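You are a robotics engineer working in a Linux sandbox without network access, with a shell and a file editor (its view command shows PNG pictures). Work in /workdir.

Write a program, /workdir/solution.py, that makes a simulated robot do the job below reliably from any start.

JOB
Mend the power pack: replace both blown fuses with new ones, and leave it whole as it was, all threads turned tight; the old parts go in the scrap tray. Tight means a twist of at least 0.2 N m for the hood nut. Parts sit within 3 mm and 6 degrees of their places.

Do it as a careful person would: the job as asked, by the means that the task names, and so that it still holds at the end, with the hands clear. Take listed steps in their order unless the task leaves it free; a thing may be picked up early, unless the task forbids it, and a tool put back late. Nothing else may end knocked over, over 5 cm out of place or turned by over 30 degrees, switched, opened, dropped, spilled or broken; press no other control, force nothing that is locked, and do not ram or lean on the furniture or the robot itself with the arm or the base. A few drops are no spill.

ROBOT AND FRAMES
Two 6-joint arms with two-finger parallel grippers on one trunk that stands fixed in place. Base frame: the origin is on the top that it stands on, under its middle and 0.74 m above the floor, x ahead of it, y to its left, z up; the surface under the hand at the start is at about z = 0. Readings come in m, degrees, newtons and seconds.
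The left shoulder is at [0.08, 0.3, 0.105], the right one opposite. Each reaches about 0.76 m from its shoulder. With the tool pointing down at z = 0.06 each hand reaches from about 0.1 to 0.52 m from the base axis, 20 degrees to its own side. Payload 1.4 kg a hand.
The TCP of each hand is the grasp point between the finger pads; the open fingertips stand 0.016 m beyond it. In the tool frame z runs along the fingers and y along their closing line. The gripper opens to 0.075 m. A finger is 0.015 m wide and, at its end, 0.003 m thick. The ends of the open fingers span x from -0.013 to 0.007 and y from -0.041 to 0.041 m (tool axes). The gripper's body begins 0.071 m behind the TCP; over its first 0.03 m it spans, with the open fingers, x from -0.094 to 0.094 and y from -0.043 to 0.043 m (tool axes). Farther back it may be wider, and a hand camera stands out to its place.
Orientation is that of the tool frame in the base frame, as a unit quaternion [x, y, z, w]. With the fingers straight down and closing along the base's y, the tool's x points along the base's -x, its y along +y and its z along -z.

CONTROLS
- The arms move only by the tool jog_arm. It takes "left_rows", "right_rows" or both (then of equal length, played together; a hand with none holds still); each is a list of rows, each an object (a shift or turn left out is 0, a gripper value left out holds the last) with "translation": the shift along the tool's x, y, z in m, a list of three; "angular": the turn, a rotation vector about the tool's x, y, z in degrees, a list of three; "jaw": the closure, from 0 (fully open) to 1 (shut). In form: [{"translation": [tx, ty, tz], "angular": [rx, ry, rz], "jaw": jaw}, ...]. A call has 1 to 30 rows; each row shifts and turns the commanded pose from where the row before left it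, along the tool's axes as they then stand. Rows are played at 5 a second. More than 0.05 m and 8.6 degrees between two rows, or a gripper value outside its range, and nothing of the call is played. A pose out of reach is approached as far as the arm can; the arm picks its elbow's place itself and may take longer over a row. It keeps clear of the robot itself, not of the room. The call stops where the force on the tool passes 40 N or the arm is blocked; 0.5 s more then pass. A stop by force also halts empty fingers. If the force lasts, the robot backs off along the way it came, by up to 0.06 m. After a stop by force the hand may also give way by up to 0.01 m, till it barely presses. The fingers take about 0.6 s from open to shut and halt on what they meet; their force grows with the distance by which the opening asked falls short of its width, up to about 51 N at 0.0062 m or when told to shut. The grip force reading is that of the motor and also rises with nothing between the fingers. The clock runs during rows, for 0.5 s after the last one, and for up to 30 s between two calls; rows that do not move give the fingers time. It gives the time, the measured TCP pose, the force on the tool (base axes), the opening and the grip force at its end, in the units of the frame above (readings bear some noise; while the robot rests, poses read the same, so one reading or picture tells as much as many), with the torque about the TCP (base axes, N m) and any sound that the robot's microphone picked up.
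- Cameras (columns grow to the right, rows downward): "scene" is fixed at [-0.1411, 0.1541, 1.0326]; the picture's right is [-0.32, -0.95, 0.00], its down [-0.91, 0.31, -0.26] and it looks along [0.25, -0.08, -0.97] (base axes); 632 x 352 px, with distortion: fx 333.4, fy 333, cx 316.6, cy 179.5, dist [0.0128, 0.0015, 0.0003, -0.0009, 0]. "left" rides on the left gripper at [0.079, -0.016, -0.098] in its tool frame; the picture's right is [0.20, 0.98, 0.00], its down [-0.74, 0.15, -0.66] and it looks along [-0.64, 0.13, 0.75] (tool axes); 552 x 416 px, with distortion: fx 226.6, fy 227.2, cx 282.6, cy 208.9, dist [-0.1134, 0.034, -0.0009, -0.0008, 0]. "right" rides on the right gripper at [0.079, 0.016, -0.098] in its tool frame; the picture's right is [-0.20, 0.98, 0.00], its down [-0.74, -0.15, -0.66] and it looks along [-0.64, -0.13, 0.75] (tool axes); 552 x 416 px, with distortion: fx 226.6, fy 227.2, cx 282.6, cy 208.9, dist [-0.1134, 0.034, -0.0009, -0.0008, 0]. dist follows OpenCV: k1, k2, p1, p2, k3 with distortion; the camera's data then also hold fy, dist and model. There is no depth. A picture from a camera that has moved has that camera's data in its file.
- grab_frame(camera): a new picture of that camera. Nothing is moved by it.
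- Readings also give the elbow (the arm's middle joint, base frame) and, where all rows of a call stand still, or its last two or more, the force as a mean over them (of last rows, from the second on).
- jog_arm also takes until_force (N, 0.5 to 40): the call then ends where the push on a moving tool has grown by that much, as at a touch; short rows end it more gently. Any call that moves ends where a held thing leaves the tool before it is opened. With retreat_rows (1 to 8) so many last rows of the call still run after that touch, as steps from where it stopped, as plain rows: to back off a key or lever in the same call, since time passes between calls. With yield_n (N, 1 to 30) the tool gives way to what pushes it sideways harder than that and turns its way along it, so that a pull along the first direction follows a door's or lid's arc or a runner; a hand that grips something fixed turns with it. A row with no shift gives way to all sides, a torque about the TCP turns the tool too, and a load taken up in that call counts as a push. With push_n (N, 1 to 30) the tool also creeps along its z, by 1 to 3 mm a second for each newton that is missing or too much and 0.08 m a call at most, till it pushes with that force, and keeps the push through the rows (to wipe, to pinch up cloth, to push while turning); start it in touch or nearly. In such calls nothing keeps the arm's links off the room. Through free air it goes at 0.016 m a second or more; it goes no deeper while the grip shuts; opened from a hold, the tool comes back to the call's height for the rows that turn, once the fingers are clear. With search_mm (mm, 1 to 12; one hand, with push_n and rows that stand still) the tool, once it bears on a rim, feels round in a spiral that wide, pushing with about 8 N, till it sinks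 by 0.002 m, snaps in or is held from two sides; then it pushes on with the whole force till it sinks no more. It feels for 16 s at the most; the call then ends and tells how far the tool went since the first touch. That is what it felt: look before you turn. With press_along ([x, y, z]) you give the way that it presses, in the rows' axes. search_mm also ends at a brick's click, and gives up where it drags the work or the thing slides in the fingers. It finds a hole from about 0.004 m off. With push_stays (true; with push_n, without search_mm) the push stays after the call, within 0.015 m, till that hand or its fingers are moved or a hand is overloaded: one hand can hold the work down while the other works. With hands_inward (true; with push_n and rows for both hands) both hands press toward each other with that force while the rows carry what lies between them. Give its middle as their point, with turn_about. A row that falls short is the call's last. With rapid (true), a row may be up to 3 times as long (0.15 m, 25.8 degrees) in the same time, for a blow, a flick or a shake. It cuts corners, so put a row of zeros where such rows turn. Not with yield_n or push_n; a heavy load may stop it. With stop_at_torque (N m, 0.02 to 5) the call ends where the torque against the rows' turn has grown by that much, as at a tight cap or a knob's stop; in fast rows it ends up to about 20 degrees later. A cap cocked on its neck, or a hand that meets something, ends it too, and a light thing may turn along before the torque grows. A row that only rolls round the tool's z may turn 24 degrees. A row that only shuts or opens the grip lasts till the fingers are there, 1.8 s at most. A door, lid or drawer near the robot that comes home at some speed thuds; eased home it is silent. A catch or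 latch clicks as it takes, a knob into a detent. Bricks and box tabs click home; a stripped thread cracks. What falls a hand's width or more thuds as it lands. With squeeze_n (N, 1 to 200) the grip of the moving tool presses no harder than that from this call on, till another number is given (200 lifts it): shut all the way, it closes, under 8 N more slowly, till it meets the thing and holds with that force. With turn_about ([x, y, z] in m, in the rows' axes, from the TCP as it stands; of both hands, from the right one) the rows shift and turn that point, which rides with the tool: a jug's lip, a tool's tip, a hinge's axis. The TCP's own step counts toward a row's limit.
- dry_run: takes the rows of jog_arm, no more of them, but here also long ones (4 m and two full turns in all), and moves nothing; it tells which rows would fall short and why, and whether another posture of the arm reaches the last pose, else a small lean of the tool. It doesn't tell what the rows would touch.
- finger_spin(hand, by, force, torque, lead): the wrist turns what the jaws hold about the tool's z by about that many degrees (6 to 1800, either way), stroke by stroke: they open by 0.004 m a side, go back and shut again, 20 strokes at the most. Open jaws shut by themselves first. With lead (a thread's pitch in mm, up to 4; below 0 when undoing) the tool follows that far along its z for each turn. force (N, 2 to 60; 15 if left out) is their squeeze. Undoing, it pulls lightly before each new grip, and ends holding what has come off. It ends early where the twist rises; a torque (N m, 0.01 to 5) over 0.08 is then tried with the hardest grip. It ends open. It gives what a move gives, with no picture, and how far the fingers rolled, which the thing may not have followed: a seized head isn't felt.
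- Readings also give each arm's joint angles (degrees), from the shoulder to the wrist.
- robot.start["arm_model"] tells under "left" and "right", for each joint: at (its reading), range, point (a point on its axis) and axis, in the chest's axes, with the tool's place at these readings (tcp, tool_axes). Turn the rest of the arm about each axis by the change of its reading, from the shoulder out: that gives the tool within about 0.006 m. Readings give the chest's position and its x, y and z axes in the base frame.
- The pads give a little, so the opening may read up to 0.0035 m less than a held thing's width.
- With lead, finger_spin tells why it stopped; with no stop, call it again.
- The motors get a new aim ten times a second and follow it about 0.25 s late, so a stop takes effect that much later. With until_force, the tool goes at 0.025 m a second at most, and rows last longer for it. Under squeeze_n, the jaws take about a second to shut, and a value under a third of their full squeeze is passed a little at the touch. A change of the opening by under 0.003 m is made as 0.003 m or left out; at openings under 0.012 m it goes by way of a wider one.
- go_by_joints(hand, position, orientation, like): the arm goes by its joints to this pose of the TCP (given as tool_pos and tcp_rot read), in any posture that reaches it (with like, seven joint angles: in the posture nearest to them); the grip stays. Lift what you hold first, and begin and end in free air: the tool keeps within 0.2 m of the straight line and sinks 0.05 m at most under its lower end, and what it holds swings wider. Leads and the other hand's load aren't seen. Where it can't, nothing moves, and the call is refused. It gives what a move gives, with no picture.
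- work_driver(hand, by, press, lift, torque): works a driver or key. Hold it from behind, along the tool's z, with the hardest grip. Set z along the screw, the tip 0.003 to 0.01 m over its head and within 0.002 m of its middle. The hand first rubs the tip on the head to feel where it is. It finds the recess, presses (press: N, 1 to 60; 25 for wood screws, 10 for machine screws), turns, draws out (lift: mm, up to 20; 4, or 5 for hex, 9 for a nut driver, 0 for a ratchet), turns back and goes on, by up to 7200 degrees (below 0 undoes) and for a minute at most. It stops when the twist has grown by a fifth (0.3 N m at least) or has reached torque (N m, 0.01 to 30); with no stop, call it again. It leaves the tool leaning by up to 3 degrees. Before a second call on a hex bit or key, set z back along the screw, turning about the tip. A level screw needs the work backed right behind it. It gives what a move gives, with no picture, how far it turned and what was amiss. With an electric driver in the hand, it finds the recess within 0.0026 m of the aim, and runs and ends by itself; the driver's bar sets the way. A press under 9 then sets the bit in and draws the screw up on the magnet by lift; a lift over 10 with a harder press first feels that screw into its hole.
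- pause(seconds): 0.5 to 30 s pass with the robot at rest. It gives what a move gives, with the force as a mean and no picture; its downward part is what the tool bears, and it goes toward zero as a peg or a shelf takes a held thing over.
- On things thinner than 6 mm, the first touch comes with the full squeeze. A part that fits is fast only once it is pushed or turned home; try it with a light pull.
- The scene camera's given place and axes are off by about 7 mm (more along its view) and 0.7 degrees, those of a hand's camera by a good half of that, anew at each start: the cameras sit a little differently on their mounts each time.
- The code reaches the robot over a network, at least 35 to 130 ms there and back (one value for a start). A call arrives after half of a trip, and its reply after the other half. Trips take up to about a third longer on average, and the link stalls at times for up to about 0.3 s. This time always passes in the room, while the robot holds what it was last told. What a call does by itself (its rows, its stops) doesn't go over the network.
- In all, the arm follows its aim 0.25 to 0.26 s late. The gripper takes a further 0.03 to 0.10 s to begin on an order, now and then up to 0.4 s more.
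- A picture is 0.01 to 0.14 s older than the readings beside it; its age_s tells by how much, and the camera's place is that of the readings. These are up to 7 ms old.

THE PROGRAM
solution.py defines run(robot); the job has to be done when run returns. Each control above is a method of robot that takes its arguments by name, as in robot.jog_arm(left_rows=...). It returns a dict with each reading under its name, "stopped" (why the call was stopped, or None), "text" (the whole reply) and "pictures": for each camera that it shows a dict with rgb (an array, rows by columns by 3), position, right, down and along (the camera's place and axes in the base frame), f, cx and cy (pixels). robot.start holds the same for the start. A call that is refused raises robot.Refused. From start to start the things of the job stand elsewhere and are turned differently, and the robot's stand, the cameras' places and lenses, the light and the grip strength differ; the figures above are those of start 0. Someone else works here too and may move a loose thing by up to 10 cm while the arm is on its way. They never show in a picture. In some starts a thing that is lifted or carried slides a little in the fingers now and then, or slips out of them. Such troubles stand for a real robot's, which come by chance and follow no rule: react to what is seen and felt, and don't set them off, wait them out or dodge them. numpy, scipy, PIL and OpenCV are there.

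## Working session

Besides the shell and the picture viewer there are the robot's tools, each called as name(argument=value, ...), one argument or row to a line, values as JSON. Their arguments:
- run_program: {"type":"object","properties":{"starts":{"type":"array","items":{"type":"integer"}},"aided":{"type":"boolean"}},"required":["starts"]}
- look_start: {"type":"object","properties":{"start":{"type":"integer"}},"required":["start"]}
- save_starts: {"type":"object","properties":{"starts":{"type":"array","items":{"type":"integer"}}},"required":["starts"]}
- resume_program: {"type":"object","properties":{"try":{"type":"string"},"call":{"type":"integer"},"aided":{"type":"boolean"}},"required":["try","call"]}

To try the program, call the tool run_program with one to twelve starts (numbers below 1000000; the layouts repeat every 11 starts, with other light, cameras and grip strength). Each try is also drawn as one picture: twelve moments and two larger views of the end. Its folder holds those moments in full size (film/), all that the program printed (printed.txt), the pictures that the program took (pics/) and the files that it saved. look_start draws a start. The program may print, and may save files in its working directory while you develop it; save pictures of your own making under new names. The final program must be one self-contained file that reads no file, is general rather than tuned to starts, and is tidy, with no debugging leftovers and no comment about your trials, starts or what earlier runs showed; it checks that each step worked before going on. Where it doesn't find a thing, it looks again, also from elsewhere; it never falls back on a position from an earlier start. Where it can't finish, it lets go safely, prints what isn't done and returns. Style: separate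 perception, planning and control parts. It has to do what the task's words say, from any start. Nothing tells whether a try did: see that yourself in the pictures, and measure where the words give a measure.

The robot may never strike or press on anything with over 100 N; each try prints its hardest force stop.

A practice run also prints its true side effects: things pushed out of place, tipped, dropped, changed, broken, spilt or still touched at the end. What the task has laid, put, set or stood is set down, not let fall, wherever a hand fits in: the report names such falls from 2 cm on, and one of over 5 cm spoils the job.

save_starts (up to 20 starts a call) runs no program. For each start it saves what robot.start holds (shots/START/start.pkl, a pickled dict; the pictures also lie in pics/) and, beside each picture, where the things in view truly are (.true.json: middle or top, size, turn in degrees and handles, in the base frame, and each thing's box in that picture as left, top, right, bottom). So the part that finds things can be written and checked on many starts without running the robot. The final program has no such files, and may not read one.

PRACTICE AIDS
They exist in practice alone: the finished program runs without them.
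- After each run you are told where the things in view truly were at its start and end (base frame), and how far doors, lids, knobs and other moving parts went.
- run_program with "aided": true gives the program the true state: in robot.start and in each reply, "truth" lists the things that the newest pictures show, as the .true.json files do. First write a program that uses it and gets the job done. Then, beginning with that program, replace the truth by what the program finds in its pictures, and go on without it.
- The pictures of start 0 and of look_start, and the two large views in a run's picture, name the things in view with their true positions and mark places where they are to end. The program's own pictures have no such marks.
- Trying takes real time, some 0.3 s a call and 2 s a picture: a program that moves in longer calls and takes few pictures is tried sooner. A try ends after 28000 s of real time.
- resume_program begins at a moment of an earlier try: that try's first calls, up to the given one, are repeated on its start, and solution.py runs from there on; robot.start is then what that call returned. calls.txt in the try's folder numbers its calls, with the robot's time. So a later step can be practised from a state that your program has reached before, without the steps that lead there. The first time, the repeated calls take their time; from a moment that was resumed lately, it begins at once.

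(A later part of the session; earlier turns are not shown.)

run_program(
  starts=[131,132,133,134,135,136,137,138,139,140,141,142],
)

```text
start 131: the program ran to its end; ended at 936 s after 569 calls; force stops 0; side effects: none; picture: runs/058_start131/film.png
truly, at the start (base frame, m): power pack hood middle [0.135, -0.06, 0.082], turned -90.0 degrees; new fuse middle [0.09, 0.081, 0.005], turned 167.0 degrees; new fuse middle [-0.034, 0.08, 0.005], turned -161.0 degrees; hood nut middle [0.135, 0.012, 0.097], turned -90.0 degrees; hood nut middle [0.135, -0.132, 0.097], turned -90.0 degrees; power pack leaflet middle [0.375, -0.04, 0.133], turned -93.0 degrees; scrap tray middle [0.19, 0.155, 0.011], turned -90.0 degrees; nail brush middle [0.46, 0.62, 0.137], turned -10.0 degrees; power pack chassis middle [0.135, -0.06, 0.051], turned -90.0 degrees; cross screwdriver middle [0.62, 0.64, 0.135], turned -70.0 degrees; fuse rest middle [-0.006, 0.159, 0.011], turned -104.0 degrees
truly, at the end (base frame, m): power pack hood middle [0.134, -0.059, 0.082], turned -90.0 degrees; hood nut middle [0.135, 0.012, 0.097], turned -103.0 degrees; hood nut middle [0.134, -0.132, 0.097], turned -104.0 degrees; blown fuse middle [0.191, 0.187, 0.009], turned -90.0 degrees; blown fuse middle [0.194, 0.132, 0.009], turned 0.0 degrees; scrap tray top [0.19, 0.155, 0.004], turned -90.0 degrees; scrap tray middle [0.19, 0.155, 0.011], turned -90.0 degrees; power pack chassis middle [0.135, -0.06, 0.051], turned -90.0 degrees; power pack leaflet middle [0.375, -0.04, 0.133], turned -93.0 degrees; fuse rest middle [-0.006, 0.159, 0.011], turned -104.0 degrees
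The power pack is mended.

start 132: the program ran to its end; ended at 1026 s after 693 calls; force stops 0; side effects: none; picture: runs/058_start132/film.png
truly, at the start (base frame, m): power pack hood middle [0.135, -0.06, 0.082], turned -90.0 degrees; new fuse middle [0.0, 0.119, 0.005], turned -70.0 degrees; new fuse middle [0.125, -0.19, 0.005], turned 124.0 degrees; hood nut middle [0.135, 0.012, 0.097], turned -90.0 degrees; hood nut middle [0.135, -0.132, 0.097], turned -90.0 degrees; scrap tray top [0.19, 0.155, 0.004], turned -90.0 degrees; scrap tray middle [0.19, 0.155, 0.011], turned -90.0 degrees; power pack leaflet middle [0.43, -0.016, 0.133], turned -107.0 degrees; nail brush middle [0.46, 0.62, 0.137], turned -10.0 degrees; power pack chassis middle [0.135, -0.06, 0.051], turned -90.0 degrees; fuse rest middle [0.065, 0.145, 0.011], turned -90.0 degrees; safety goggles middle [0.3, 0.66, 0.157], turned -75.0 degrees; cross screwdriver middle [0.62, 0.64, 0.135], turned -70.0 degrees
truly, at the end (base frame, m): power pack hood middle [0.135, -0.059, 0.082], turned -90.0 degrees; hood nut middle [0.135, 0.012, 0.097], turned -61.0 degrees; hood nut middle [0.135, -0.132, 0.097], turned -50.0 degrees; blown fuse middle [0.189, 0.183, 0.009], turned -90.0 degrees; blown fuse middle [0.193, 0.133, 0.009], turned 1.0 degrees; scrap tray top [0.19, 0.155, 0.004], turned -90.0 degrees; scrap tray middle [0.19, 0.155, 0.011], turned -90.0 degrees; safety goggles middle [0.3, 0.66, 0.157], turned -75.0 degrees; fuse rest middle [0.065, 0.145, 0.011], turned -90.0 degrees; nail brush middle [0.46, 0.62, 0.137], turned -10.0 degrees; power pack chassis middle [0.135, -0.06, 0.051], turned -90.0 degrees; power pack leaflet middle [0.43, -0.016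, 0.133], turned -107.0 degrees
The power pack is mended.

start 133: the program ran to its end; ended at 945 s after 584 calls; force stops 0; side effects: none; picture: runs/058_start133/film.png
truly, at the start (base frame, m): power pack hood middle [0.135, -0.06, 0.082], turned -90.0 degrees; new fuse middle [0.013, 0.094, 0.015], turned 46.0 degrees; new fuse middle [0.114, 0.076, 0.005], turned -61.0 degrees; hood nut middle [0.135, 0.012, 0.097], turned -90.0 degrees; hood nut middle [0.135, -0.132, 0.097], turned -90.0 degrees; scrap tray top [0.19, 0.155, 0.004], turned -90.0 degrees; scrap tray middle [0.19, 0.155, 0.011], turned -90.0 degrees; nail brush middle [0.46, 0.62, 0.137], turned -10.0 degrees; power pack leaflet middle [0.4, -0.181, 0.133], turned -105.0 degrees; safety goggles middle [0.3, 0.66, 0.157], turned -75.0 degrees; cross screwdriver middle [0.62, 0.64, 0.135], turned -70.0 degrees; power pack chassis middle [0.135, -0.06, 0.051], turned -90.0 degrees; fuse rest middle [0.025, 0.108, 0.011], turned -120.0 degrees
truly, at the end (base frame, m): power pack hood middle [0.135, -0.059, 0.082], turned -90.0 degrees; hood nut middle [0.135, 0.012, 0.097], turned -47.0 degrees; hood nut middle [0.135, -0.132, 0.097], turned -31.0 degrees; blown fuse middle [0.191, 0.184, 0.009], turned -90.0 degrees; blown fuse middle [0.194, 0.134, 0.009], turned 1.0 degrees; scrap tray top [0.19, 0.155, 0.004], turned -90.0 degrees; power pack leaflet middle [0.4, -0.181, 0.133], turned -105.0 degrees; scrap tray middle [0.19, 0.155, 0.011], turned -90.0 degrees; safety goggles middle [0.3, 0.66, 0.157], turned -75.0 degrees; power pack chassis middle [0.135, -0.06, 0.051], turned -90.0 degrees; nail brush middle [0.46, 0.62, 0.137], turned -10.0 degrees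; fuse rest middle [0.023, 0.104, 0.011], turned -120.0 degrees
The power pack is mended.

start 134: the program ran to its end; ended at 418 s after 275 calls; force stops 0; side effects: pp scrap was pushed out of place; pp nut0 is still touched; pp scrap is still touched; picture: runs/058_start134/film.png
truly, at the start (base frame, m): power pack hood middle [0.135, -0.06, 0.082], turned -90.0 degrees; new fuse middle [0.126, 0.053, 0.005], turned 0.0 degrees; new fuse middle [0.265, -0.063, 0.005], turned -125.0 degrees; hood nut middle [0.135, 0.012, 0.097], turned -90.0 degrees; hood nut middle [0.135, -0.132, 0.097], turned -90.0 degrees; scrap tray top [0.19, 0.155, 0.004], turned -90.0 degrees; power pack leaflet middle [0.451, -0.097, 0.133], turned -89.0 degrees; scrap tray middle [0.19, 0.155, 0.011], turned -90.0 degrees; power pack chassis middle [0.135, -0.06, 0.051], turned -90.0 degrees; nail brush middle [0.46, 0.62, 0.137], turned -10.0 degrees; safety goggles middle [0.3, 0.66, 0.157], turned -75.0 degrees; fuse rest middle [0.065, 0.145, 0.011], turned -90.0 degrees; cross screwdriver middle [0.62, 0.64, 0.135], turned -70.0 degrees
truly, at the end (base frame, m): power pack hood middle [0.135, -0.06, 0.082], turned -90.0 degrees; new fuse middle [0.126, 0.053, 0.005], turned 0.0 degrees; new fuse middle [0.265, -0.063, 0.005], turned -125.0 degrees; hood nut middle [0.26, 0.347, 0.149], turned 131.0 degrees; hood nut middle [0.135, -0.132, 0.097], turned -90.0 degrees; scrap tray middle [0.291, 0.399, 0.148], turned 25.0 degrees; safety goggles middle [0.3, 0.66, 0.157], turned -75.0 degrees; fuse rest middle [0.065, 0.145, 0.011], turned -90.0 degrees; power pack leaflet middle [0.451, -0.097, 0.133], turned -89.0 degrees; nail brush middle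 [0.46, 0.62, 0.137], turned -10.0 degrees; power pack chassis middle [0.135, -0.06, 0.051], turned -90.0 degrees
Trying to take the first nut off: the nut slipped out of the fingers.
Trying to take the first nut off: the fingers didn't shut on the nut.
Trying to take the first nut off: the fingers didn't shut on the nut.
Trying to take the first nut off: the fingers didn't shut on the nut.
Trying to take the first nut off: the fingers didn't shut on the nut.
Trying to take the first nut off: the fingers didn't shut on the nut.
Trying to take the first nut off: the fingers didn't shut on the nut.
Trying to take the first nut off: the fingers didn't shut on the nut.
Not done: take the first nut off; take the second nut off; take the hood off; put the first blown fuse in the tray; put the second blown fuse in the tray; fit the first new fuse; fit the second new fuse; put the hood back; screw the first nut tight; screw the second nut tight

start 135: the program ran to its end; ended at 1050 s after 696 calls; force stops 0; side effects: none; picture: runs/058_start135/film.png
truly, at the start (base frame, m): power pack hood middle [0.135, -0.06, 0.082], turned -90.0 degrees; new fuse middle [0.245, -0.027, 0.005], turned -121.0 degrees; new fuse middle [-0.022, 0.178, 0.005], turned -136.0 degrees; hood nut middle [0.135, 0.012, 0.097], turned -90.0 degrees; hood nut middle [0.135, -0.132, 0.097], turned -90.0 degrees; scrap tray top [0.19, 0.155, 0.004], turned -90.0 degrees; power pack leaflet middle [0.449, -0.09, 0.133], turned -85.0 degrees; scrap tray middle [0.19, 0.155, 0.011], turned -90.0 degrees; power pack chassis middle [0.135, -0.06, 0.051], turned -90.0 degrees; nail brush middle [0.46, 0.62, 0.137], turned -10.0 degrees; safety goggles middle [0.3,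 0.66, 0.157], turned -75.0 degrees; fuse rest middle [0.065, 0.145, 0.011], turned -90.0 degrees; cross screwdriver middle [0.62, 0.64, 0.135], turned -70.0 degrees
truly, at the end (base frame, m): power pack hood middle [0.136, -0.059, 0.082], turned -90.0 degrees; hood nut middle [0.135, 0.012, 0.097], turned -47.0 degrees; hood nut middle [0.135, -0.132, 0.097], turned -26.0 degrees; blown fuse middle [0.189, 0.184, 0.009], turned -90.0 degrees; blown fuse middle [0.192, 0.134, 0.009], turned 1.0 degrees; scrap tray top [0.19, 0.155, 0.004], turned -90.0 degrees; scrap tray middle [0.19, 0.155, 0.011], turned -90.0 degrees; safety goggles middle [0.3, 0.66, 0.157], turned -75.0 degrees; fuse rest middle [0.065, 0.145, 0.011], turned -90.0 degrees; power pack leaflet middle [0.449, -0.09, 0.133], turned -85.0 degrees; power pack chassis middle [0.135, -0.06, 0.051], turned -90.0 degrees
Trying to put the hood back: the hood slipped out of the fingers.
Trying to put the hood back: the hood slipped out of the fingers.
The power pack is mended.

start 136: the program ran to its end; ended at 947 s after 575 calls; force stops 0; side effects: none; picture: runs/058_start136/film.png
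truly, at the start (base frame, m): power pack hood middle [0.135, -0.06, 0.082], turned -90.0 degrees; new fuse middle [0.218, 0.065, 0.005], turned -172.0 degrees; new fuse middle [0.039, -0.117, 0.005], turned -156.0 degrees; hood nut middle [0.135, 0.012, 0.097], turned -90.0 degrees; hood nut middle [0.135, -0.132, 0.097], turned -90.0 degrees; scrap tray top [0.19, 0.155, 0.004], turned -90.0 degrees; scrap tray middle [0.19, 0.155, 0.011], turned -90.0 degrees; nail brush middle [0.46, 0.62, 0.137], turned -10.0 degrees; power pack leaflet middle [0.411, -0.056, 0.133], turned -98.0 degrees; safety goggles middle [0.3, 0.66, 0.157], turned -75.0 degrees; fuse rest middle [0.065, 0.145, 0.011], turned -90.0 degrees; cross screwdriver middle [0.62, 0.64, 0.135], turned -70.0 degrees; power pack chassis middle [0.135, -0.06, 0.051], turned -90.0 degrees
truly, at the end (base frame, m): power pack hood middle [0.134, -0.059, 0.082], turned -90.0 degrees; hood nut middle [0.135, 0.012, 0.097], turned -66.0 degrees; hood nut middle [0.135, -0.132, 0.097], turned -75.0 degrees; blown fuse middle [0.19, 0.184, 0.009], turned -60.0 degrees; blown fuse middle [0.194, 0.132, 0.009], turned 0.0 degrees; scrap tray top [0.19, 0.155, 0.004], turned -90.0 degrees; scrap tray middle [0.19, 0.155, 0.011], turned -90.0 degrees; safety goggles middle [0.3, 0.66, 0.157], turned -75.0 degrees; fuse rest middle [0.065, 0.145, 0.011], turned -90.0 degrees; power pack leaflet middle [0.411, -0.056, 0.133], turned -98.0 degrees; power pack chassis middle [0.135, -0.06, 0.051], turned -90.0 degrees
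The power pack is mended.

start 137: the program ran to its end; ended at 854 s after 550 calls; force stops 0; side effects: none; picture: runs/058_start137/film.png
truly, at the start (base frame, m): power pack hood middle [0.135, -0.06, 0.082], turned -90.0 degrees; new fuse middle [0.105, 0.092, 0.005], turned 162.0 degrees; new fuse middle [-0.012, 0.201, 0.005], turned 103.0 degrees; hood nut middle [0.135, 0.012, 0.097], turned -90.0 degrees; hood nut middle [0.135, -0.132, 0.097], turned -90.0 degrees; scrap tray top [0.19, 0.155, 0.004], turned -90.0 degrees; power pack leaflet middle [0.433, -0.06, 0.133], turned -75.0 degrees; scrap tray middle [0.19, 0.155, 0.011], turned -90.0 degrees; power pack chassis middle [0.135, -0.06, 0.051], turned -90.0 degrees; nail brush middle [0.46, 0.62, 0.137], turned -10.0 degrees; safety goggles middle [0.3, 0.66, 0.157], turned -75.0 degrees; fuse rest middle [0.065, 0.145, 0.011], turned -90.0 degrees; cross screwdriver middle [0.62, 0.64, 0.135], turned -70.0 degrees
truly, at the end (base frame, m): power pack hood middle [0.135, -0.059, 0.082], turned -90.0 degrees; hood nut middle [0.135, 0.012, 0.097], turned -60.0 degrees; hood nut middle [0.135, -0.132, 0.097], turned 117.0 degrees; blown fuse middle [0.188, 0.183, 0.009], turned -90.0 degrees; blown fuse middle [0.193, 0.134, 0.009], turned 1.0 degrees; scrap tray top [0.19, 0.155, 0.004], turned -90.0 degrees; scrap tray middle [0.19, 0.155, 0.011], turned -90.0 degrees; safety goggles middle [0.3, 0.66, 0.157], turned -75.0 degrees; fuse rest middle [0.065, 0.145, 0.011], turned -90.0 degrees; power pack chassis middle [0.135, -0.06, 0.051], turned -90.0 degrees; nail brush middle [0.46, 0.62, 0.137], turned -10.0 degrees; power pack leaflet middle [0.433,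 -0.06, 0.133], turned -75.0 degrees
The power pack is mended.

start 138: the program ran to its end; ended at 952 s after 628 calls; force stops 0; side effects: none; picture: runs/058_start138/film.png
truly, at the start (base frame, m): power pack hood middle [0.135, -0.06, 0.082], turned -90.0 degrees; new fuse middle [0.0, 0.2, 0.005], turned 114.0 degrees; new fuse middle [0.1, 0.066, 0.005], turned 141.0 degrees; hood nut middle [0.135, 0.012, 0.097], turned -90.0 degrees; hood nut middle [0.135, -0.132, 0.097], turned -90.0 degrees; scrap tray top [0.19, 0.155, 0.004], turned -90.0 degrees; scrap tray middle [0.19, 0.155, 0.011], turned -90.0 degrees; power pack leaflet middle [0.454, -0.019, 0.133], turned -76.0 degrees; nail brush middle [0.46, 0.62, 0.137], turned -10.0 degrees; power pack chassis middle [0.135, -0.06, 0.051], turned -90.0 degrees; fuse rest middle [0.065, 0.145, 0.011], turned -90.0 degrees; safety goggles middle [0.3, 0.66, 0.157], turned -75.0 degrees; cross screwdriver middle [0.62, 0.64, 0.135], turned -70.0 degrees
truly, at the end (base frame, m): power pack hood middle [0.135, -0.06, 0.082], turned -90.0 degrees; hood nut middle [0.135, 0.012, 0.097], turned -156.0 degrees; hood nut middle [0.134, -0.132, 0.097], turned -24.0 degrees; blown fuse middle [0.188, 0.182, 0.009], turned -60.0 degrees; blown fuse middle [0.191, 0.134, 0.009], turned 0.0 degrees; scrap tray top [0.19, 0.155, 0.004], turned -90.0 degrees; scrap tray middle [0.19, 0.155, 0.011], turned -90.0 degrees; safety goggles middle [0.3, 0.66, 0.157], turned -75.0 degrees; fuse rest middle [0.065, 0.145, 0.011], turned -90.0 degrees; power pack chassis middle [0.135, -0.06, 0.051], turned -90.0 degrees; power pack leaflet middle [0.454, -0.019, 0.133], turned -76.0 degrees
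The power pack is mended.

start 139: the program ran to its end; ended at 916 s after 575 calls; force stops 0; side effects: none; picture: runs/058_start139/film.png
truly, at the start (base frame, m): power pack hood middle [0.135, -0.06, 0.082], turned -90.0 degrees; new fuse middle [0.255, -0.035, 0.005], turned 23.0 degrees; new fuse middle [0.092, 0.106, 0.005], turned 86.0 degrees; hood nut middle [0.135, 0.012, 0.097], turned -90.0 degrees; hood nut middle [0.135, -0.132, 0.097], turned -90.0 degrees; scrap tray top [0.19, 0.155, 0.004], turned -90.0 degrees; power pack leaflet middle [0.428, -0.133, 0.133], turned -81.0 degrees; scrap tray middle [0.19, 0.155, 0.011], turned -90.0 degrees; power pack chassis middle [0.135, -0.06, 0.051], turned -90.0 degrees; nail brush middle [0.46, 0.62, 0.137], turned -10.0 degrees; fuse rest middle [0.056, 0.157, 0.011], turned -88.0 degrees; cross screwdriver middle [0.62, 0.64, 0.135], turned -70.0 degrees
truly, at the end (base frame, m): power pack hood middle [0.136, -0.059, 0.082], turned -90.0 degrees; hood nut middle [0.135, 0.012, 0.097], turned -41.0 degrees; hood nut middle [0.135, -0.132, 0.097], turned -27.0 degrees; blown fuse middle [0.195, 0.177, 0.009], turned -60.0 degrees; blown fuse middle [0.19, 0.131, 0.009], turned -30.0 degrees; scrap tray top [0.19, 0.155, 0.004], turned -90.0 degrees; scrap tray middle [0.19, 0.155, 0.011], turned -90.0 degrees; power pack leaflet middle [0.428, -0.133, 0.133], turned -81.0 degrees; fuse rest middle [0.055, 0.16, 0.011], turned -85.0 degrees; power pack chassis middle [0.135, -0.06, 0.051], turned -90.0 degrees
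The power pack is mended.

start 140: the program ran to its end; ended at 946 s after 580 calls; force stops 0; side effects: none; picture: runs/058_start140/film.png
truly, at the start (base frame, m): power pack hood middle [0.135, -0.06, 0.082], turned -90.0 degrees; new fuse middle [0.249, -0.067, 0.005], turned 140.0 degrees; new fuse middle [-0.037, 0.131, 0.005], turned -71.0 degrees; hood nut middle [0.135, 0.012, 0.097], turned -90.0 degrees; hood nut middle [0.135, -0.132, 0.097], turned -90.0 degrees; scrap tray top [0.19, 0.155, 0.004], turned -90.0 degrees; scrap tray middle [0.19, 0.155, 0.011], turned -90.0 degrees; power pack leaflet middle [0.427, -0.035, 0.133], turned -89.0 degrees; power pack chassis middle [0.135, -0.06, 0.051], turned -90.0 degrees; nail brush middle [0.46, 0.62, 0.137], turned -10.0 degrees; safety goggles middle [0.3, 0.66, 0.157], turned -75.0 degrees; fuse rest middle [0.065, 0.145, 0.011], turned -90.0 degrees; cross screwdriver middle [0.62, 0.64, 0.135], turned -70.0 degrees
truly, at the end (base frame, m): power pack hood middle [0.136, -0.06, 0.082], turned -90.0 degrees; hood nut middle [0.135, 0.012, 0.097], turned -157.0 degrees; hood nut middle [0.135, -0.132, 0.097], turned -69.0 degrees; blown fuse middle [0.19, 0.179, 0.009], turned -60.0 degrees; blown fuse middle [0.19, 0.135, 0.009], turned 0.0 degrees; scrap tray top [0.19, 0.155, 0.004], turned -90.0 degrees; scrap tray middle [0.19, 0.155, 0.011], turned -90.0 degrees; safety goggles middle [0.3, 0.66, 0.157], turned -75.0 degrees; fuse rest middle [0.065, 0.145, 0.011], turned -90.0 degrees; nail brush middle [0.46, 0.62, 0.137], turned -10.0 degrees; power pack chassis middle [0.135, -0.06, 0.051], turned -90.0 degrees; power pack leaflet middle [0.427,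 -0.035, 0.133], turned -89.0 degrees
The power pack is mended.

start 141: the program ran to its end; ended at 968 s after 610 calls; force stops 0; side effects: none; picture: runs/058_start141/film.png
truly, at the start (base frame, m): power pack hood middle [0.135, -0.06, 0.082], turned -90.0 degrees; new fuse middle [-0.024, 0.161, 0.005], turned 96.0 degrees; new fuse middle [-0.045, 0.121, 0.005], turned -61.0 degrees; hood nut middle [0.135, 0.012, 0.097], turned -90.0 degrees; hood nut middle [0.135, -0.132, 0.097], turned -90.0 degrees; scrap tray top [0.19, 0.155, 0.004], turned -90.0 degrees; power pack leaflet middle [0.416, -0.146, 0.133], turned -85.0 degrees; scrap tray middle [0.19, 0.155, 0.011], turned -90.0 degrees; power pack chassis middle [0.135, -0.06, 0.051], turned -90.0 degrees; nail brush middle [0.46, 0.62, 0.137], turned -10.0 degrees; fuse rest middle [0.063, 0.155, 0.011], turned -86.0 degrees; safety goggles middle [0.3, 0.66, 0.157], turned -75.0 degrees; cross screwdriver middle [0.62, 0.64, 0.135], turned -70.0 degrees
truly, at the end (base frame, m): power pack hood middle [0.135, -0.061, 0.082], turned -90.0 degrees; hood nut middle [0.135, 0.012, 0.097], turned -36.0 degrees; hood nut middle [0.135, -0.132, 0.097], turned -5.0 degrees; blown fuse middle [0.189, 0.181, 0.009], turned -90.0 degrees; blown fuse middle [0.191, 0.132, 0.009], turned 0.0 degrees; scrap tray top [0.19, 0.155, 0.004], turned -90.0 degrees; scrap tray middle [0.19, 0.155, 0.011], turned -90.0 degrees; power pack leaflet middle [0.416, -0.146, 0.133], turned -85.0 degrees; safety goggles middle [0.3, 0.66, 0.157], turned -75.0 degrees; fuse rest middle [0.063, 0.155, 0.011], turned -86.0 degrees; power pack chassis middle [0.135, -0.06, 0.051], turned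 -90.0 degrees
Trying to screw the second nut tight: the nut has slid in the fingers.
The power pack is mended.

start 142: the program ran to its end; ended at 880 s after 534 calls; force stops 0; side effects: none; picture: runs/058_start142/film.png
truly, at the start (base frame, m): power pack hood middle [0.135, -0.06, 0.082], turned -90.0 degrees; new fuse middle [0.09, 0.081, 0.005], turned 167.0 degrees; new fuse middle [-0.034, 0.08, 0.005], turned -161.0 degrees; hood nut middle [0.135, 0.012, 0.097], turned -90.0 degrees; hood nut middle [0.135, -0.132, 0.097], turned -90.0 degrees; scrap tray top [0.19, 0.155, 0.004], turned -90.0 degrees; power pack leaflet middle [0.375, -0.04, 0.133], turned -93.0 degrees; scrap tray middle [0.19, 0.155, 0.011], turned -90.0 degrees; nail brush middle [0.46, 0.62, 0.137], turned -10.0 degrees; power pack chassis middle [0.135, -0.06, 0.051], turned -90.0 degrees; safety goggles middle [0.3, 0.66, 0.157], turned -75.0 degrees; cross screwdriver middle [0.62, 0.64, 0.135], turned -70.0 degrees; fuse rest middle [-0.006, 0.159, 0.011], turned -104.0 degrees
truly, at the end (base frame, m): power pack hood middle [0.135, -0.06, 0.082], turned -90.0 degrees; hood nut middle [0.135, 0.012, 0.097], turned 113.0 degrees; hood nut middle [0.135, -0.132, 0.097], turned -111.0 degrees; blown fuse middle [0.19, 0.179, 0.009], turned -90.0 degrees; blown fuse middle [0.191, 0.133, 0.009], turned 0.0 degrees; scrap tray top [0.19, 0.155, 0.004], turned -90.0 degrees; scrap tray middle [0.19, 0.155, 0.011], turned -90.0 degrees; safety goggles middle [0.3, 0.66, 0.157], turned -75.0 degrees; power pack chassis middle [0.135, -0.06, 0.051], turned -90.0 degrees; power pack leaflet middle [0.375, -0.04, 0.133], turned -93.0 degrees;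 fuse rest middle [-0.006, 0.159, 0.011], turned -104.0 degrees
The power pack is mended.
```

View /workdir/runs/058_start134/film.png

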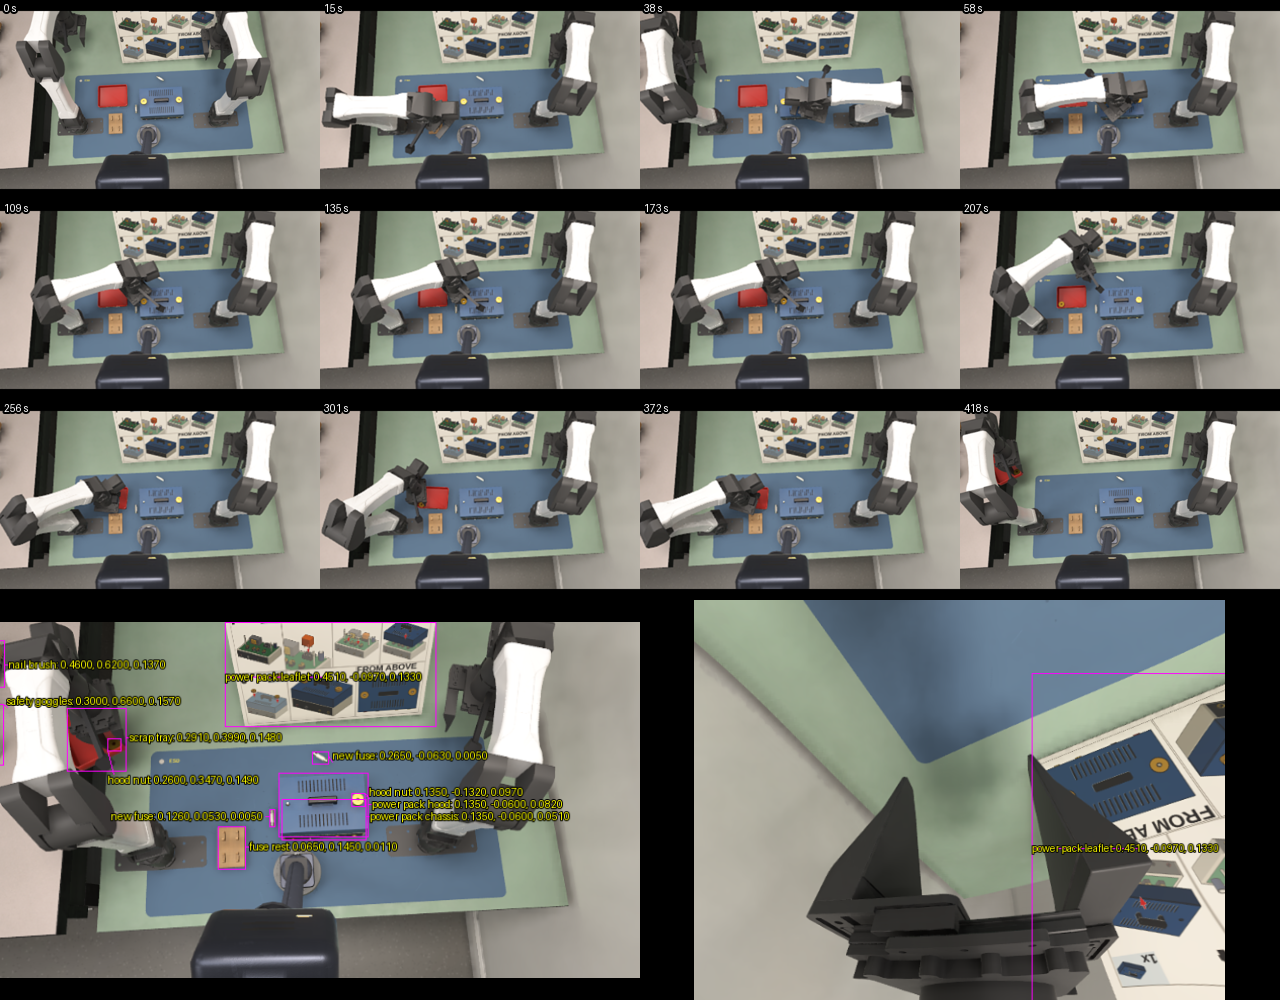

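```bash
cd /workdir; sed -n 95,190p runs/058_start134/calls.txt | cut -c1-170; ls runs/058_start134/pics | tr '\n' ' ' | cut -c1-2500
```

```text
95 168.2 s jog_arm
96 169.7 s jog_arm
97 172.9 s jog_arm
98 174.2 s jog_arm
99 175.5 s jog_arm
100 176.5 s jog_arm
101 179.8 s jog_arm
102 181.5 s jog_arm
103 184.8 s jog_arm
104 186.1 s jog_arm
105 187.4 s jog_arm
106 188.4 s jog_arm
107 191.6 s jog_arm
108 193.3 s jog_arm
109 196.5 s jog_arm
110 197.8 s jog_arm
111 198.8 s jog_arm
112 205.3 s dry_run
113 207.2 s jog_arm
114 208.3 s jog_arm
115 210.1 s jog_arm
116 210.9 s jog_arm
117 211.1 s dry_run
118 213.9 s jog_arm
119 214.0 s grab_frame
120 214.5 s dry_run
121 216.1 s jog_arm
122 216.2 s grab_frame
123 216.5 s dry_run
124 218.7 s jog_arm
125 218.8 s grab_frame
126 220.0 s dry_run
127 221.6 s jog_arm
128 221.7 s grab_frame
129 223.7 s jog_arm
130 224.5 s jog_arm
131 225.3 s jog_arm
132 226.2 s jog_arm
133 226.3 s grab_frame
134 227.9 s jog_arm
135 228.7 s jog_arm
136 229.5 s jog_arm
137 230.6 s jog_arm
138 230.7 s grab_frame
139 232.3 s jog_arm
140 233.3 s jog_arm
141 234.3 s jog_arm
142 235.2 s jog_arm
143 236.0 s jog_arm
144 241.6 s jog_arm
145 242.4 s jog_arm
146 243.5 s jog_arm
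147 246.5 s jog_arm
148 247.3 s jog_arm
149 248.0 s dry_run
150 249.1 s jog_arm
151 249.2 s grab_frame
152 251.3 s jog_arm
153 252.1 s jog_arm
154 252.3 s grab_frame
155 253.9 s jog_arm
156 254.7 s jog_arm
157 254.8 s grab_frame
158 256.4 s jog_arm
159 257.5 s jog_arm
160 258.5 s jog_arm
161 259.4 s jog_arm
162 260.3 s jog_arm
163 261.1 s jog_arm
164 261.9 s jog_arm
165 262.8 s jog_arm
166 268.4 s jog_arm
167 269.2 s jog_arm
168 270.1 s jog_arm
169 272.9 s jog_arm
170 273.8 s jog_arm
171 274.5 s dry_run
172 279.2 s jog_arm
173 279.3 s grab_frame
174 281.3 s jog_arm
175 282.1 s jog_arm
176 282.9 s jog_arm
177 283.8 s jog_arm
178 283.9 s grab_frame
179 285.4 s jog_arm
180 286.2 s jog_arm
181 287.1 s jog_arm
182 287.9 s jog_arm
183 288.0 s grab_frame
184 289.6 s jog_arm
185 290.6 s jog_arm
186 291.7 s jog_arm
187 292.6 s jog_arm
188 293.5 s jog_arm
189 294.3 s jog_arm
190 299.9 s jog_arm
000_left.json 000_left.png 000_right.json 000_right.png 000_scene.json 000_scene.png 010_left.json 010_left.png 014_left.json 014_left.png 017_left.json 017_left.png 021_left.json 021_left.png 025_left.json 025_left.png 031_right.json 031_right.png 034_right.json 034_right.png 038_right.json 038_right.png 041_right.json 041_right.png 045_right.json 045_right.png 048_right.json 048_right.png 052_right.json 052_right.png 055_right.json 055_right.png 062_left.json 062_left.png 065_left.json 065_left.png 069_left.json 069_left.png 073_left.json 073_left.png 143_left.json 143_left.png 146_left.json 146_left.png 150_left.json 150_left.png 153_left.json 153_left.png 158_left.json 158_left.png 164_left.json 164_left.png 178_left.json 178_left.png 181_left.json 181_left.png 184_left.json 184_left.png 202_left.json 202_left.png 207_left.json 207_left.png 213_left.json 213_left.png 228_left.json 228_left.png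 233_left.json 233_left.png 237_left.json 237_left.png 240_left.json 240_left.png 244_left.json 244_left.png 258_left.json 258_left.png 262_left.json 262_left.png 264_left.json 264_left.png 277_left.json 277_left.png 279_left.json 279_left.png 281_left.json 281_left.png 294_left.json 294_left.png 297_left.json 297_left.png 300_left.json 300_left.png 
```

```bash
cd /workdir/src; cat p3_planning.py
```

```text
# ======================================================================================
# Planning: which grasp to take, where to set things down and which way to go
# ======================================================================================

TRAVEL_HEIGHTS = (0.11, 0.15, 0.175, 0.2, 0.24)
JOINT_SLACK = 4.0
ROOM = 0.02  # the distance that a way should keep from everything


@functools.cache
def hand_points(opening):
    """Points over the hand, in the tool frame."""
    outlines = [finger_outline(z, opening) for z in (FINGERTIP, 0.006, -0.004, -0.014, -0.025, -0.035, -0.05)]
    finger = np.vstack([np.vstack([outline, (outline + np.roll(outline, 1, 0)) / 2]) for outline in outlines])
    half = opening / 2 + 0.02
    return np.vstack([finger, finger * [1, -1, 1],
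                      lattice((-0.094, -half, -0.055), (0.007, half, -0.055), 0.013),  # the fingers' slides
                      lattice((-0.094, -0.043, -0.071), (0.007, 0.043, -0.071), 0.015),  # the body
                      lattice((0.07, -0.03, -0.122), (0.097, 0.03, -0.095), 0.03),  # the camera
                      lattice((-0.07, -0.025, -0.22), (-0.018, 0.025, -0.1), 0.052)])  # the wrist


def underside(thing):
    """Points over the underside of a thing, in its own frame."""
    to_box, half = boxes_of(Thing(thing.kind))[0]
    return apply(inverse(to_box), lattice(-half, half * [1, 1, -1], 0.013))


WRIST_MOTOR = lattice((0.04, -0.025, -0.025), (0.1, 0.025, 0.025), 0.06)
UPPER_ARM_RADIUS, TRUNK_MARGIN = 0.048, 0.006


def rooms_at(kinematics, poses, points, obstacles):
    """For each tool pose, the hand's distance from each obstacle and from each part of the robot itself."""
    def hand(joints):
        shoulders, elbows, wrists, tools = zip(*map(kinematics.skeleton, joints))
        cloud = [np.vstack([apply(tool, points), apply(wrist, WRIST_MOTOR)]) for tool, wrist in zip(tools, wrists)]
        return np.array(cloud), np.array(shoulders)[:, None], np.array(elbows)[:, None]

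    true = np.array([kinematics.joints(pose) for pose in poses])
    cloud = hand(true)[0]
    rooms = [*distances_to(cloud, obstacles), *(distance_to_rod(cloud, *rod) - TRUNK_MARGIN for rod in TRUNK)]
    # The robot guards itself by its readings. Those are known exactly, so a third of the room will do.
    cloud, shoulders, elbows = hand(true - kinematics.offsets)
    rooms += [3 * distance_to_rod(cloud, *rod) for rod in (*TRUNK, (shoulders, elbows, UPPER_ARM_RADIUS))]
    return np.min(rooms, axis=2).T


def within_reach(kinematics, pose):
    """The pose with the fingers leant outward by as little as the joints need, or None."""
    across = heading(kinematics.bearing(pose) - 90)
    leant = (turned(pose, lean * across) for lean in range(0, 41, 4))
    return next((candidate for candidate in leant if kinematics.slack(candidate) >= JOINT_SLACK), None)


def joint_line(kinematics, first, last, step=0.03):
    """Poses from just after one set of joint angles up to another, along which all joints move evenly."""
    count = 1 + int(np.abs(last - first).max() / 10)
    while True:
        poses = [kinematics.forward(q) for q in np.linspace(first, last, count + 1)]
        longest = max(max(distance_between(a, b) / step, angle_between(a, b) / 7.7) for a, b in zip(poses, poses[1:]))
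        if longest <= 1:
            return poses[1:]
        count = int(count * longest) + 1


class WayFinder:
    """Finds ways for a hand that keep `room` from each obstacle, or as much as it has at the start or the goal."""

    JOINT_WEIGHTS = np.array([2, 2, 2, 1, 1, 0.7])
    chance = np.random.default_rng(0)

    def __init__(self, kinematics, start, goal, points, obstacles, room):
        self.kinematics, self.start, self.goal = kinematics, start, goal
        self.rooms = functools.partial(rooms_at, kinematics, points=points, obstacles=obstacles)
        self.needed = np.minimum(room, self.rooms([start, goal]).min(0) - 0.001)
        self.step = 0.01 + room

    def ways(self, low):
        """The plain ways first, then detours; each after a lowered form of it if low ways are wanted."""
        plain = (way for way in self.plain_ways() if self.free_part(way) == len(way))
        for way in itertools.islice(itertools.chain(plain, iter(self.detour, None)), 5):
            yield from (self.lowered(way), way) if low else (way,)

    def line(self, first, last):
        return joint_line(self.kinematics, first, last, self.step)

    def free_part(self, poses):
        """How many of these poses have room before the first that hasn't."""
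        for first in range(0, len(poses), 8):
            tight = (self.rooms(poses[first:first + 8]) < self.needed).any(1)
            if tight.any():
                return first + tight.argmax()
        return len(poses)

    def lifted(self, pose, height):
        return pose if pose[2, 3] >= height else within_reach(self.kinematics, shifted(pose, (height - pose[2, 3]) * Z))

    def plain_ways(self):
        """Ways up, across and down."""
        kinematics, start, goal = self.kinematics, self.start, self.goal
        lowest = min(start[2, 3], goal[2, 3])
        for height in [lowest] + [height for height in TRAVEL_HEIGHTS if height > lowest + 0.005]:
            first, last = self.lifted(start, height), self.lifted(goal, height)
            if first is not None and last is not None:
                yield ((straight_line(start, first, self.step) if first is not start else [])
                       + self.line(kinematics.joints(first), kinematics.joints(last))
                       + (straight_line(last, goal, self.step) if last is not goal else []))

    def lowest_under(self, pose):
        """The height to which the hand can sink from a pose with full room, and not below both ends of the way."""
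        depth = max(0.0, pose[2, 3] - min(self.start[2, 3], self.goal[2, 3]))
        sunk = [pose] + straight_line(pose, shifted(pose, -depth * Z), 0.01)
        rooms, slacks = self.rooms(sunk), np.array([self.kinematics.slack(pose) for pose in sunk])
        free = (rooms >= np.minimum(ROOM, rooms[0])).all(1) & (slacks >= min(JOINT_SLACK, slacks[0]))
        return sunk[free.cumprod().sum() - 1][2, 3]

    def lowered(self, way):
        """The way as near the ground as there is room for, so that what slips out of the fingers doesn't fall far."""
        heights = np.array([self.start[2, 3], *map(self.lowest_under, way[:-1]), self.goal[2, 3]])
        arch = np.minimum(np.maximum.accumulate(heights)[2:], np.maximum.accumulate(heights[::-1])[::-1][:-2])
        poses = [shifted(pose, min(0.0, height - pose[2, 3]) * Z) for pose, height in zip(way, arch)]
        legs = [(a, b) for a, b in zip([self.start] + poses, poses + [self.goal]) if not np.allclose(a, b)]
        return [pose for a, b in legs for pose in straight_line(a, b, self.step, 7.7)] or way

    def random_posture(self):
        kinematics, ends = self.kinematics, (self.start, self.goal)
        bearings = sorted(map(kinematics.bearing, ends))
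        radius = max(0.26, *map(kinematics.radius, ends))
        height = min(TRAVEL_HEIGHTS[0], *(end[2, 3] for end in ends))
        low, high = (0.13, bearings[0] - 15, height, -110), (radius, bearings[1] + 15, TRAVEL_HEIGHTS[-1], 110)
        while True:
            out, bearing, up, spin = self.chance.uniform(low, high)
            pose = within_reach(kinematics, pointing_down(kinematics.polar(out, bearing, up), bearing + spin))
            if pose is not None:
                return kinematics.joints(pose)

    def grow(self, tree, target):
        """Extends a tree, a list of chains of postures from its root, toward a posture as far as there is room."""
        tips = np.array([chain[-1] for chain in tree])
        chain = tree[np.linalg.norm((tips - target) * self.JOINT_WEIGHTS, axis=1).argmin()]
        poses = self.line(chain[-1], target)
        postures = np.linspace(chain[-1], target, len(poses) + 1)[1:1 + self.free_part(poses)]
        tree += [chain + [posture] for posture in postures[::-2]]
        return chain + list(postures[-1:])

    def detour(self):
        """Grows a tree from either end till the two meet. None if they don't."""
        ends = (self.start, self.goal)
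        trees = [[[self.kinematics.joints(end)]] for end in ends]
        for (tree, end), height in itertools.product(zip(trees, ends), TRAVEL_HEIGHTS):
            if (above := self.lifted(end, height)) is not None:
                self.grow(tree, self.kinematics.joints(above))
        for leading in [0, 1] * 90:
            chains = {leading: self.grow(trees[leading], self.random_posture())}
            chains[1 - leading] = self.grow(trees[1 - leading], chains[leading][-1])
            if np.allclose(chains[0][-1], chains[1][-1]):
                return self.shortened(chains[0] + chains[1][-2::-1])
        return None

    def shortened(self, postures):
        """The way through these postures, leaving out those that can be passed by."""
        way = []
        while len(postures) > 1:
            for index in range(len(postures) - 1, 0, -1):
                line = self.line(postures[0], postures[index])
                if index == 1 or self.free_part(line) == len(line):
                    break
            postures, way = postures[index:], way + line
        return way


def backed_off(kinematics, tool, distance):
    """The pose this far back along the fingers."""
    return within_reach(kinematics, tool @ frame(-distance * Z))


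def room_to_work(kinematics, tool, points, obstacles):
    """The room that the hand has at a pose and on the last of its way there; -1 if it is out of reach."""
    if kinematics.slack(tool) < JOINT_SLACK + 2:
        return -1.0
    approach = [tool] + [backed_off(kinematics, tool, distance) for distance in (0.025, 0.05)]
    return -1.0 if any(pose is None for pose in approach) else rooms_at(kinematics, approach, points, obstacles).min()


HOOD_LEAN = 16  # without it the wrist couldn't lift the hood clear of the studs
HOOD_GRIP_HEIGHT = HANDLE_TOP - 0.005
TURNING_LEANS = (-30, 45)  # as far as the table lets the hand lean; a nut tips the rest of a quarter turn by itself


@dataclass(frozen=True)
class Grasp:
    """How the hand stands to a thing: turned about the vertical, leant about the jaws' line and rolled across it."""
    width: float  # of the thing between the pads
    gap: float  # beside each open finger
    yaw: float
    lean: float = 0.0
    roll: float = 0.0
    offset: float = 0.0  # of the fingers from the thing's middle, away from the hand's camera

    @property
    def opening(self):
        return self.width + 2 * self.gap

    @property
    def standoff(self):
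        """How much higher than planned the hand stops when its lower fingertip meets the surface."""
        return (self.opening / 2 + 0.0025) * np.sin(np.radians(abs(self.roll)))

    def tool(self, thing):
        """The tool's pose for this grasp of the thing where it is."""
        yaw = yaw_of(thing.pose) + self.yaw
        rotation = turn(yaw * Z) @ turn(self.roll * X) @ turn(-self.lean * Y) @ FINGERS_DOWN
        if thing.kind == "hood":
            return frame(apply(thing.pose, HOOD_GRIP_HEIGHT * Z), rotation) @ frame(0.004 * X)
        along_pads = -0.001 + 0.007 * np.sin(np.radians(self.lean))
        between_pads = np.array([along_pads, 0, FINGERTIP - HEIGHT_AT_REST[thing.kind]])
        return frame(thing.pose[:3, 3] + self.offset * heading(yaw) - rotation @ between_pads, rotation)

    def hold(self, thing, tool):
        """The thing's pose in the tool frame once the fingers have shut on it and squared it up."""
        seen = inverse(tool) @ thing.pose
        pitch = np.degrees(np.arctan2(-seen[0, 2], -seen[2, 2]))
        yaw = 90 * round(self.yaw / 90)
        spin = 0 if thing.kind in FLAT_NUTS else -(yaw % 180) if thing.kind in FUSES else 180 - yaw
        return frame(seen[:3, 3] * [1, 0, 1], turn(pitch * Y) @ turn(180 * X) @ turn(spin * Z))

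    def is_square(self, kind):
        """Whether the thing can be mounted straight from this grasp, or a nut that lies wrong be turned."""
        if kind == "hood":
            return self.lean == HOOD_LEAN and self.yaw == 0
        if kind in NUTS[1:]:
            return self.lean == TURNING_LEANS[0] and (kind in FLAT_NUTS or self.yaw == 0)
        return self.lean == self.offset == 0 and (kind == "nut" or self.yaw % 180 == 0 and abs(self.roll) <= 10)


HOOD_GRASP = Grasp(HANDLE_WIDTH, 0.012, 0, HOOD_LEAN)
REGRASP_COST = 20  # of a grasp after which the thing has to be set down and taken again


def grasp_choices(kind):
    leans, rolls = (0, 10, -10, 20, -20, 30, -30, 40), (0, 10, -10, 20, -20)
    if kind == "hood":
        return [replace(HOOD_GRASP, yaw=yaw, lean=lean * HOOD_LEAN) for yaw in (0, 180) for lean in (-1, 0, 1, 2)]
    if kind in FLAT_NUTS:
        return [Grasp(2 * NUT_RADIUS, 0.008, yaw, lean) for yaw in range(0, 360, 20) for lean in leans]
    if kind == "nut on edge":
        return [Grasp(NUT_HEIGHT if yaw % 180 else 2 * NUT_RADIUS, 0.008, yaw, lean)
                for yaw in range(0, 360, 90) for lean in leans]
    ways = [(0.007, 0, 0), (0.004, 0, 0), (0.008, 18, 0), (0.008, -18, 0)]
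    ways += [(0.006, 0, offset) for offset in (-0.014, -0.007, 0.007, 0.014)]
    across = [Grasp(2 * FUSE_RADIUS, gap, flip + askew, lean, roll, offset)
              for flip in (0, 180) for lean in leans for roll in rolls for gap, askew, offset in ways]
    return across + [Grasp(FUSE_LENGTH, 0.005, yaw, lean, 0, offset)
                     for yaw in (90, 270) for lean in (*leans, 45) for offset in (0, 0.003, 0.0055, -0.0055, -0.008)]


def is_screened(thing, tool, obstacles):
    """Whether an obstacle hides a thing from the camera of a hand that comes down to this pose."""
    sight = np.linspace(thing.pose[:3, 3], apply(tool, CAMERA - 0.03 * Z), 16)
    return distance_to(sight[2:], obstacles).min() < 0.004


def grasp_cost(kinematics, thing, grasp, obstacles):
    """How poor a grasp is. Places aren't known exactly, so one that seems to graze something is a last resort."""
    tool = grasp.tool(thing)
    room = room_to_work(kinematics, tool, hand_points(grasp.opening), obstacles)
    if room < -0.004:
        return np.inf
    q, radius = kinematics.joints(tool), kinematics.radius(tool)
    askew = 0 if thing.kind in FLAT_NUTS else abs(wrapped(grasp.yaw, 90))
    cramped = 60 * max(0.0, 1 - room / 0.012) + 1e4 * max(0.0, 0.001 - room) + 5e3 * max(0.0, 0.007 - grasp.gap)
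    crooked = 0.3 * abs(grasp.lean) + 0.7 * abs(grasp.roll) + 0.6 * askew + 1e3 * abs(grasp.offset)
    strained = 0.05 * abs(q[5]) + 2 * max(0.0, q[2] - 146) + 800 * max(0.0, radius - 0.26) ** 2
    blind = thing.kind != "hood" and is_screened(thing, tool, obstacles)
    return cramped + crooked + strained + 40 * blind + REGRASP_COST * (not grasp.is_square(thing.kind))


def plan_grasps(world, thing, arms):
    """The possible ways to take a loose thing, as (cost, kinematics, grasp)."""
    obstacles = world.obstacles(without=[thing], floor=thing.pose[2, 3] - HEIGHT_AT_REST[thing.kind])
    plans = [(grasp_cost(kinematics, thing, grasp, obstacles), kinematics, grasp)
             for kinematics in arms for grasp in grasp_choices(thing.kind)]
    return [plan for plan in plans if plan[0] < np.inf]


def facing(kinematics, pose):
    """The pose, or the same turned half round, whichever has its x toward the arm's foot."""
    return aligned(pose, level((0, 0, 0), kinematics.bearing(pose) + 180))


def plan_set_downs(world, kinematics, thing, hold, opening, places):
    """Tool poses that put the held thing at one of these (cost, pose) places, the best first."""
    points, obstacles = hand_points(opening), world.obstacles(without=[thing])
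    ranked = []
    for cost, place in places:
        tool = place @ inverse(hold)
        tool = shifted(tool, -min(0.0, apply(tool, points)[:, 2].min() - place[2, 3] + HEIGHT_AT_REST[thing.kind]) * Z)
        room = room_to_work(kinematics, tool, points, obstacles)
        if room > 0:
            ranked.append((cost + 60 * max(0.0, 1 - room / ROOM) + 0.1 * abs(kinematics.joints(tool)[5]), tool))
    return [tool for _, tool in sorted(ranked, key=itemgetter(0))]


def inland(points):
    """How far points are from the table's edge."""
    return (TABLE_HALF - np.abs(points - TABLE_MIDDLE[:3, 3])[..., :2]).min(-1)


def table_places(world, thing, giver, taker, keep_free=()):
    """Places on the table where the giver can put a thing and the taker can grasp it squarely, as (cost, pose)."""
    spots = lattice((-0.06, -0.56, HEIGHT_AT_REST[thing.kind]), (0.4, 0.4, HEIGHT_AT_REST[thing.kind]), 0.02)
    radii = np.array([np.linalg.norm((spots - kinematics.base)[:, :2], axis=1) for kinematics in {giver, taker}])
    near = (radii.max(0) < 0.4) & (radii.min(0) > 0.14)
    spots = spots[near]
    way, *off_used = [np.linalg.norm((spots - pose[:3, 3])[:, :2], axis=1) for pose in (thing.pose, *thing.spots)]
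    costs = 2000 * ((radii[:, near] - 0.21) ** 2).sum(0) + 50 * way + 40 * sum(off < 0.05 for off in off_used)
    if thing.kind != "hood":  # it could roll off the table if it fell
        costs += 150 * way + 100 * np.maximum(1 - inland(spots) / 0.2, 0)
    obstacles, places = world.obstacles(without=[thing]) + list(keep_free), []
    for yaw in range(0, 360, 30):
        footprints = spots[:, None] + apply(level((0, 0, 0), yaw), underside(thing))
        off_trunk = distance_to_rod(footprints, *TRUNK[0])
        clear = np.min([distance_to(footprints, obstacles), off_trunk, inland(footprints)], (0, 2))
        bare = np.minimum(world.table.bare_around(footprints).min(1), clear)
        crowding = 100 * np.maximum(1 - bare / 0.08, 0) ** 2 + 150 * (bare < 0.01)
        free = clear > 0.01
        places += [(cost, level(spot, yaw)) for cost, spot in zip((costs + crowding)[free], spots[free])]
    square = [grasp for grasp in grasp_choices(thing.kind) if grasp.is_square(thing.kind) and not grasp.roll]
    good = ((cost, pose) for cost, pose in sorted(places, key=itemgetter(0))
            if any(grasp_cost(taker, Thing(thing.kind, pose), grasp, obstacles) < REGRASP_COST for grasp in square))
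    return list(itertools.islice(good, 240))


def tray_places(world, thing):
    """Places in the tray for a blown fuse, as (cost, pose)."""
    obstacles, places = world.obstacles(without=[thing]), []
    for x, yaw in itertools.product((-0.022, 0, 0.022), range(0, 360, 30)):
        pose = world.tray @ level((x, 0, TRAY_FLOOR + FUSE_RADIUS), yaw)
        clear = distance_to(apply(pose, FUSE_SHAPE[0]), obstacles).min()
        if clear > 0.004:
            places.append((10 * (x == 0) + 40 * max(0.0, 1 - clear / ROOM), pose))  # leaving room for the other one
    return places


def yaw_over_stud(kinematics, pack, stud):
    """A yaw of the hand askew to the pack, at which its camera sees the hood's slots past the fingers."""
    bearing = kinematics.bearing(stud)
    return bearing + wrapped(yaw_of(pack) + 45 - bearing, 90)


def feeling_round(*circles):
    """Level shifts at which to feel for a hole: none at first, then round circles given as (radius, count)."""
    return [np.zeros(3)] + [radius * heading(360 * i / count) for radius, count in circles for i in range(count)]


def stroke_range(kinematics, nut):
    """The lowest and the highest yaw to which the hand can turn about a nut at this point."""
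    middle = kinematics.bearing(frame(nut))

    def fits(yaw):
        return kinematics.slack(pointing_down(nut + 0.015 * Z, yaw)) > JOINT_SLACK

    def swing(side):
        return next((by for by in range(0, 120, 5) if not fits(middle + side * (by + 10))), 120)

    return middle - swing(-1), middle + swing(1)


# ---- where to look from --------------------------------------------------------------

LOOKOUT_HEIGHT = 0.16
HOME = (-15, 0.2, 0)  # the bearing toward the other arm, the radius and the hand's spin
TOUR = [HOME, (30, 0.21, 0), (105, 0.18, -65), (70, 0.21, 0), (70, 0.21, 90)]


def station(kinematics, bearing, radius, spin):
    position = kinematics.polar(radius, -kinematics.sign * bearing, LOOKOUT_HEIGHT)
    return within_reach(kinematics, pointing_down(position, -kinematics.sign * (bearing + spin)))


def pack_lookouts(kinematics, pack):
    """Poses over the nearer half of the pack that differ as much as they can."""
    stud = min((apply(pack, stud) for stud in STUDS), key=lambda point: np.linalg.norm(point - kinematics.base))
    for share, spin in ((0.5, 65), (1, 0), (0.5, -65)):
        at = levelled(shifted(pack, share * (stud - pack[:3, 3])), LOOKOUT_HEIGHT)
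        yield within_reach(kinematics, pointing_down(at[:3, 3], kinematics.bearing(at) - kinematics.sign * spin))


def lookouts(arms, near):
    """(kinematics, pose) pairs from which to search the table, beginning near a pose."""
    rings = [(bearing, 0.19) for bearing in range(-60, 136, 32)] + [(bearing, 0.29) for bearing in range(36, 111, 24)]
    pairs = [(kinematics, station(kinematics, bearing, radius, spin))
             for kinematics in arms for bearing, radius in rings for spin in (0, -75, 75)]
    pairs = [(kinematics, pose) for kinematics, pose in pairs if pose is not None]
    chosen = []
    while pairs:  # a pose like one that was used already comes later
        costs = [apart(pose, near) + 0.1 * sum(apart(pose, used) < 0.03 for _, used in chosen)
                 + 0.05 * (bool(chosen) and kinematics is not chosen[-1][0]) for kinematics, pose in pairs]
        chosen.append(pairs.pop(int(np.argmin(costs))))
        yield chosen[-1]
```

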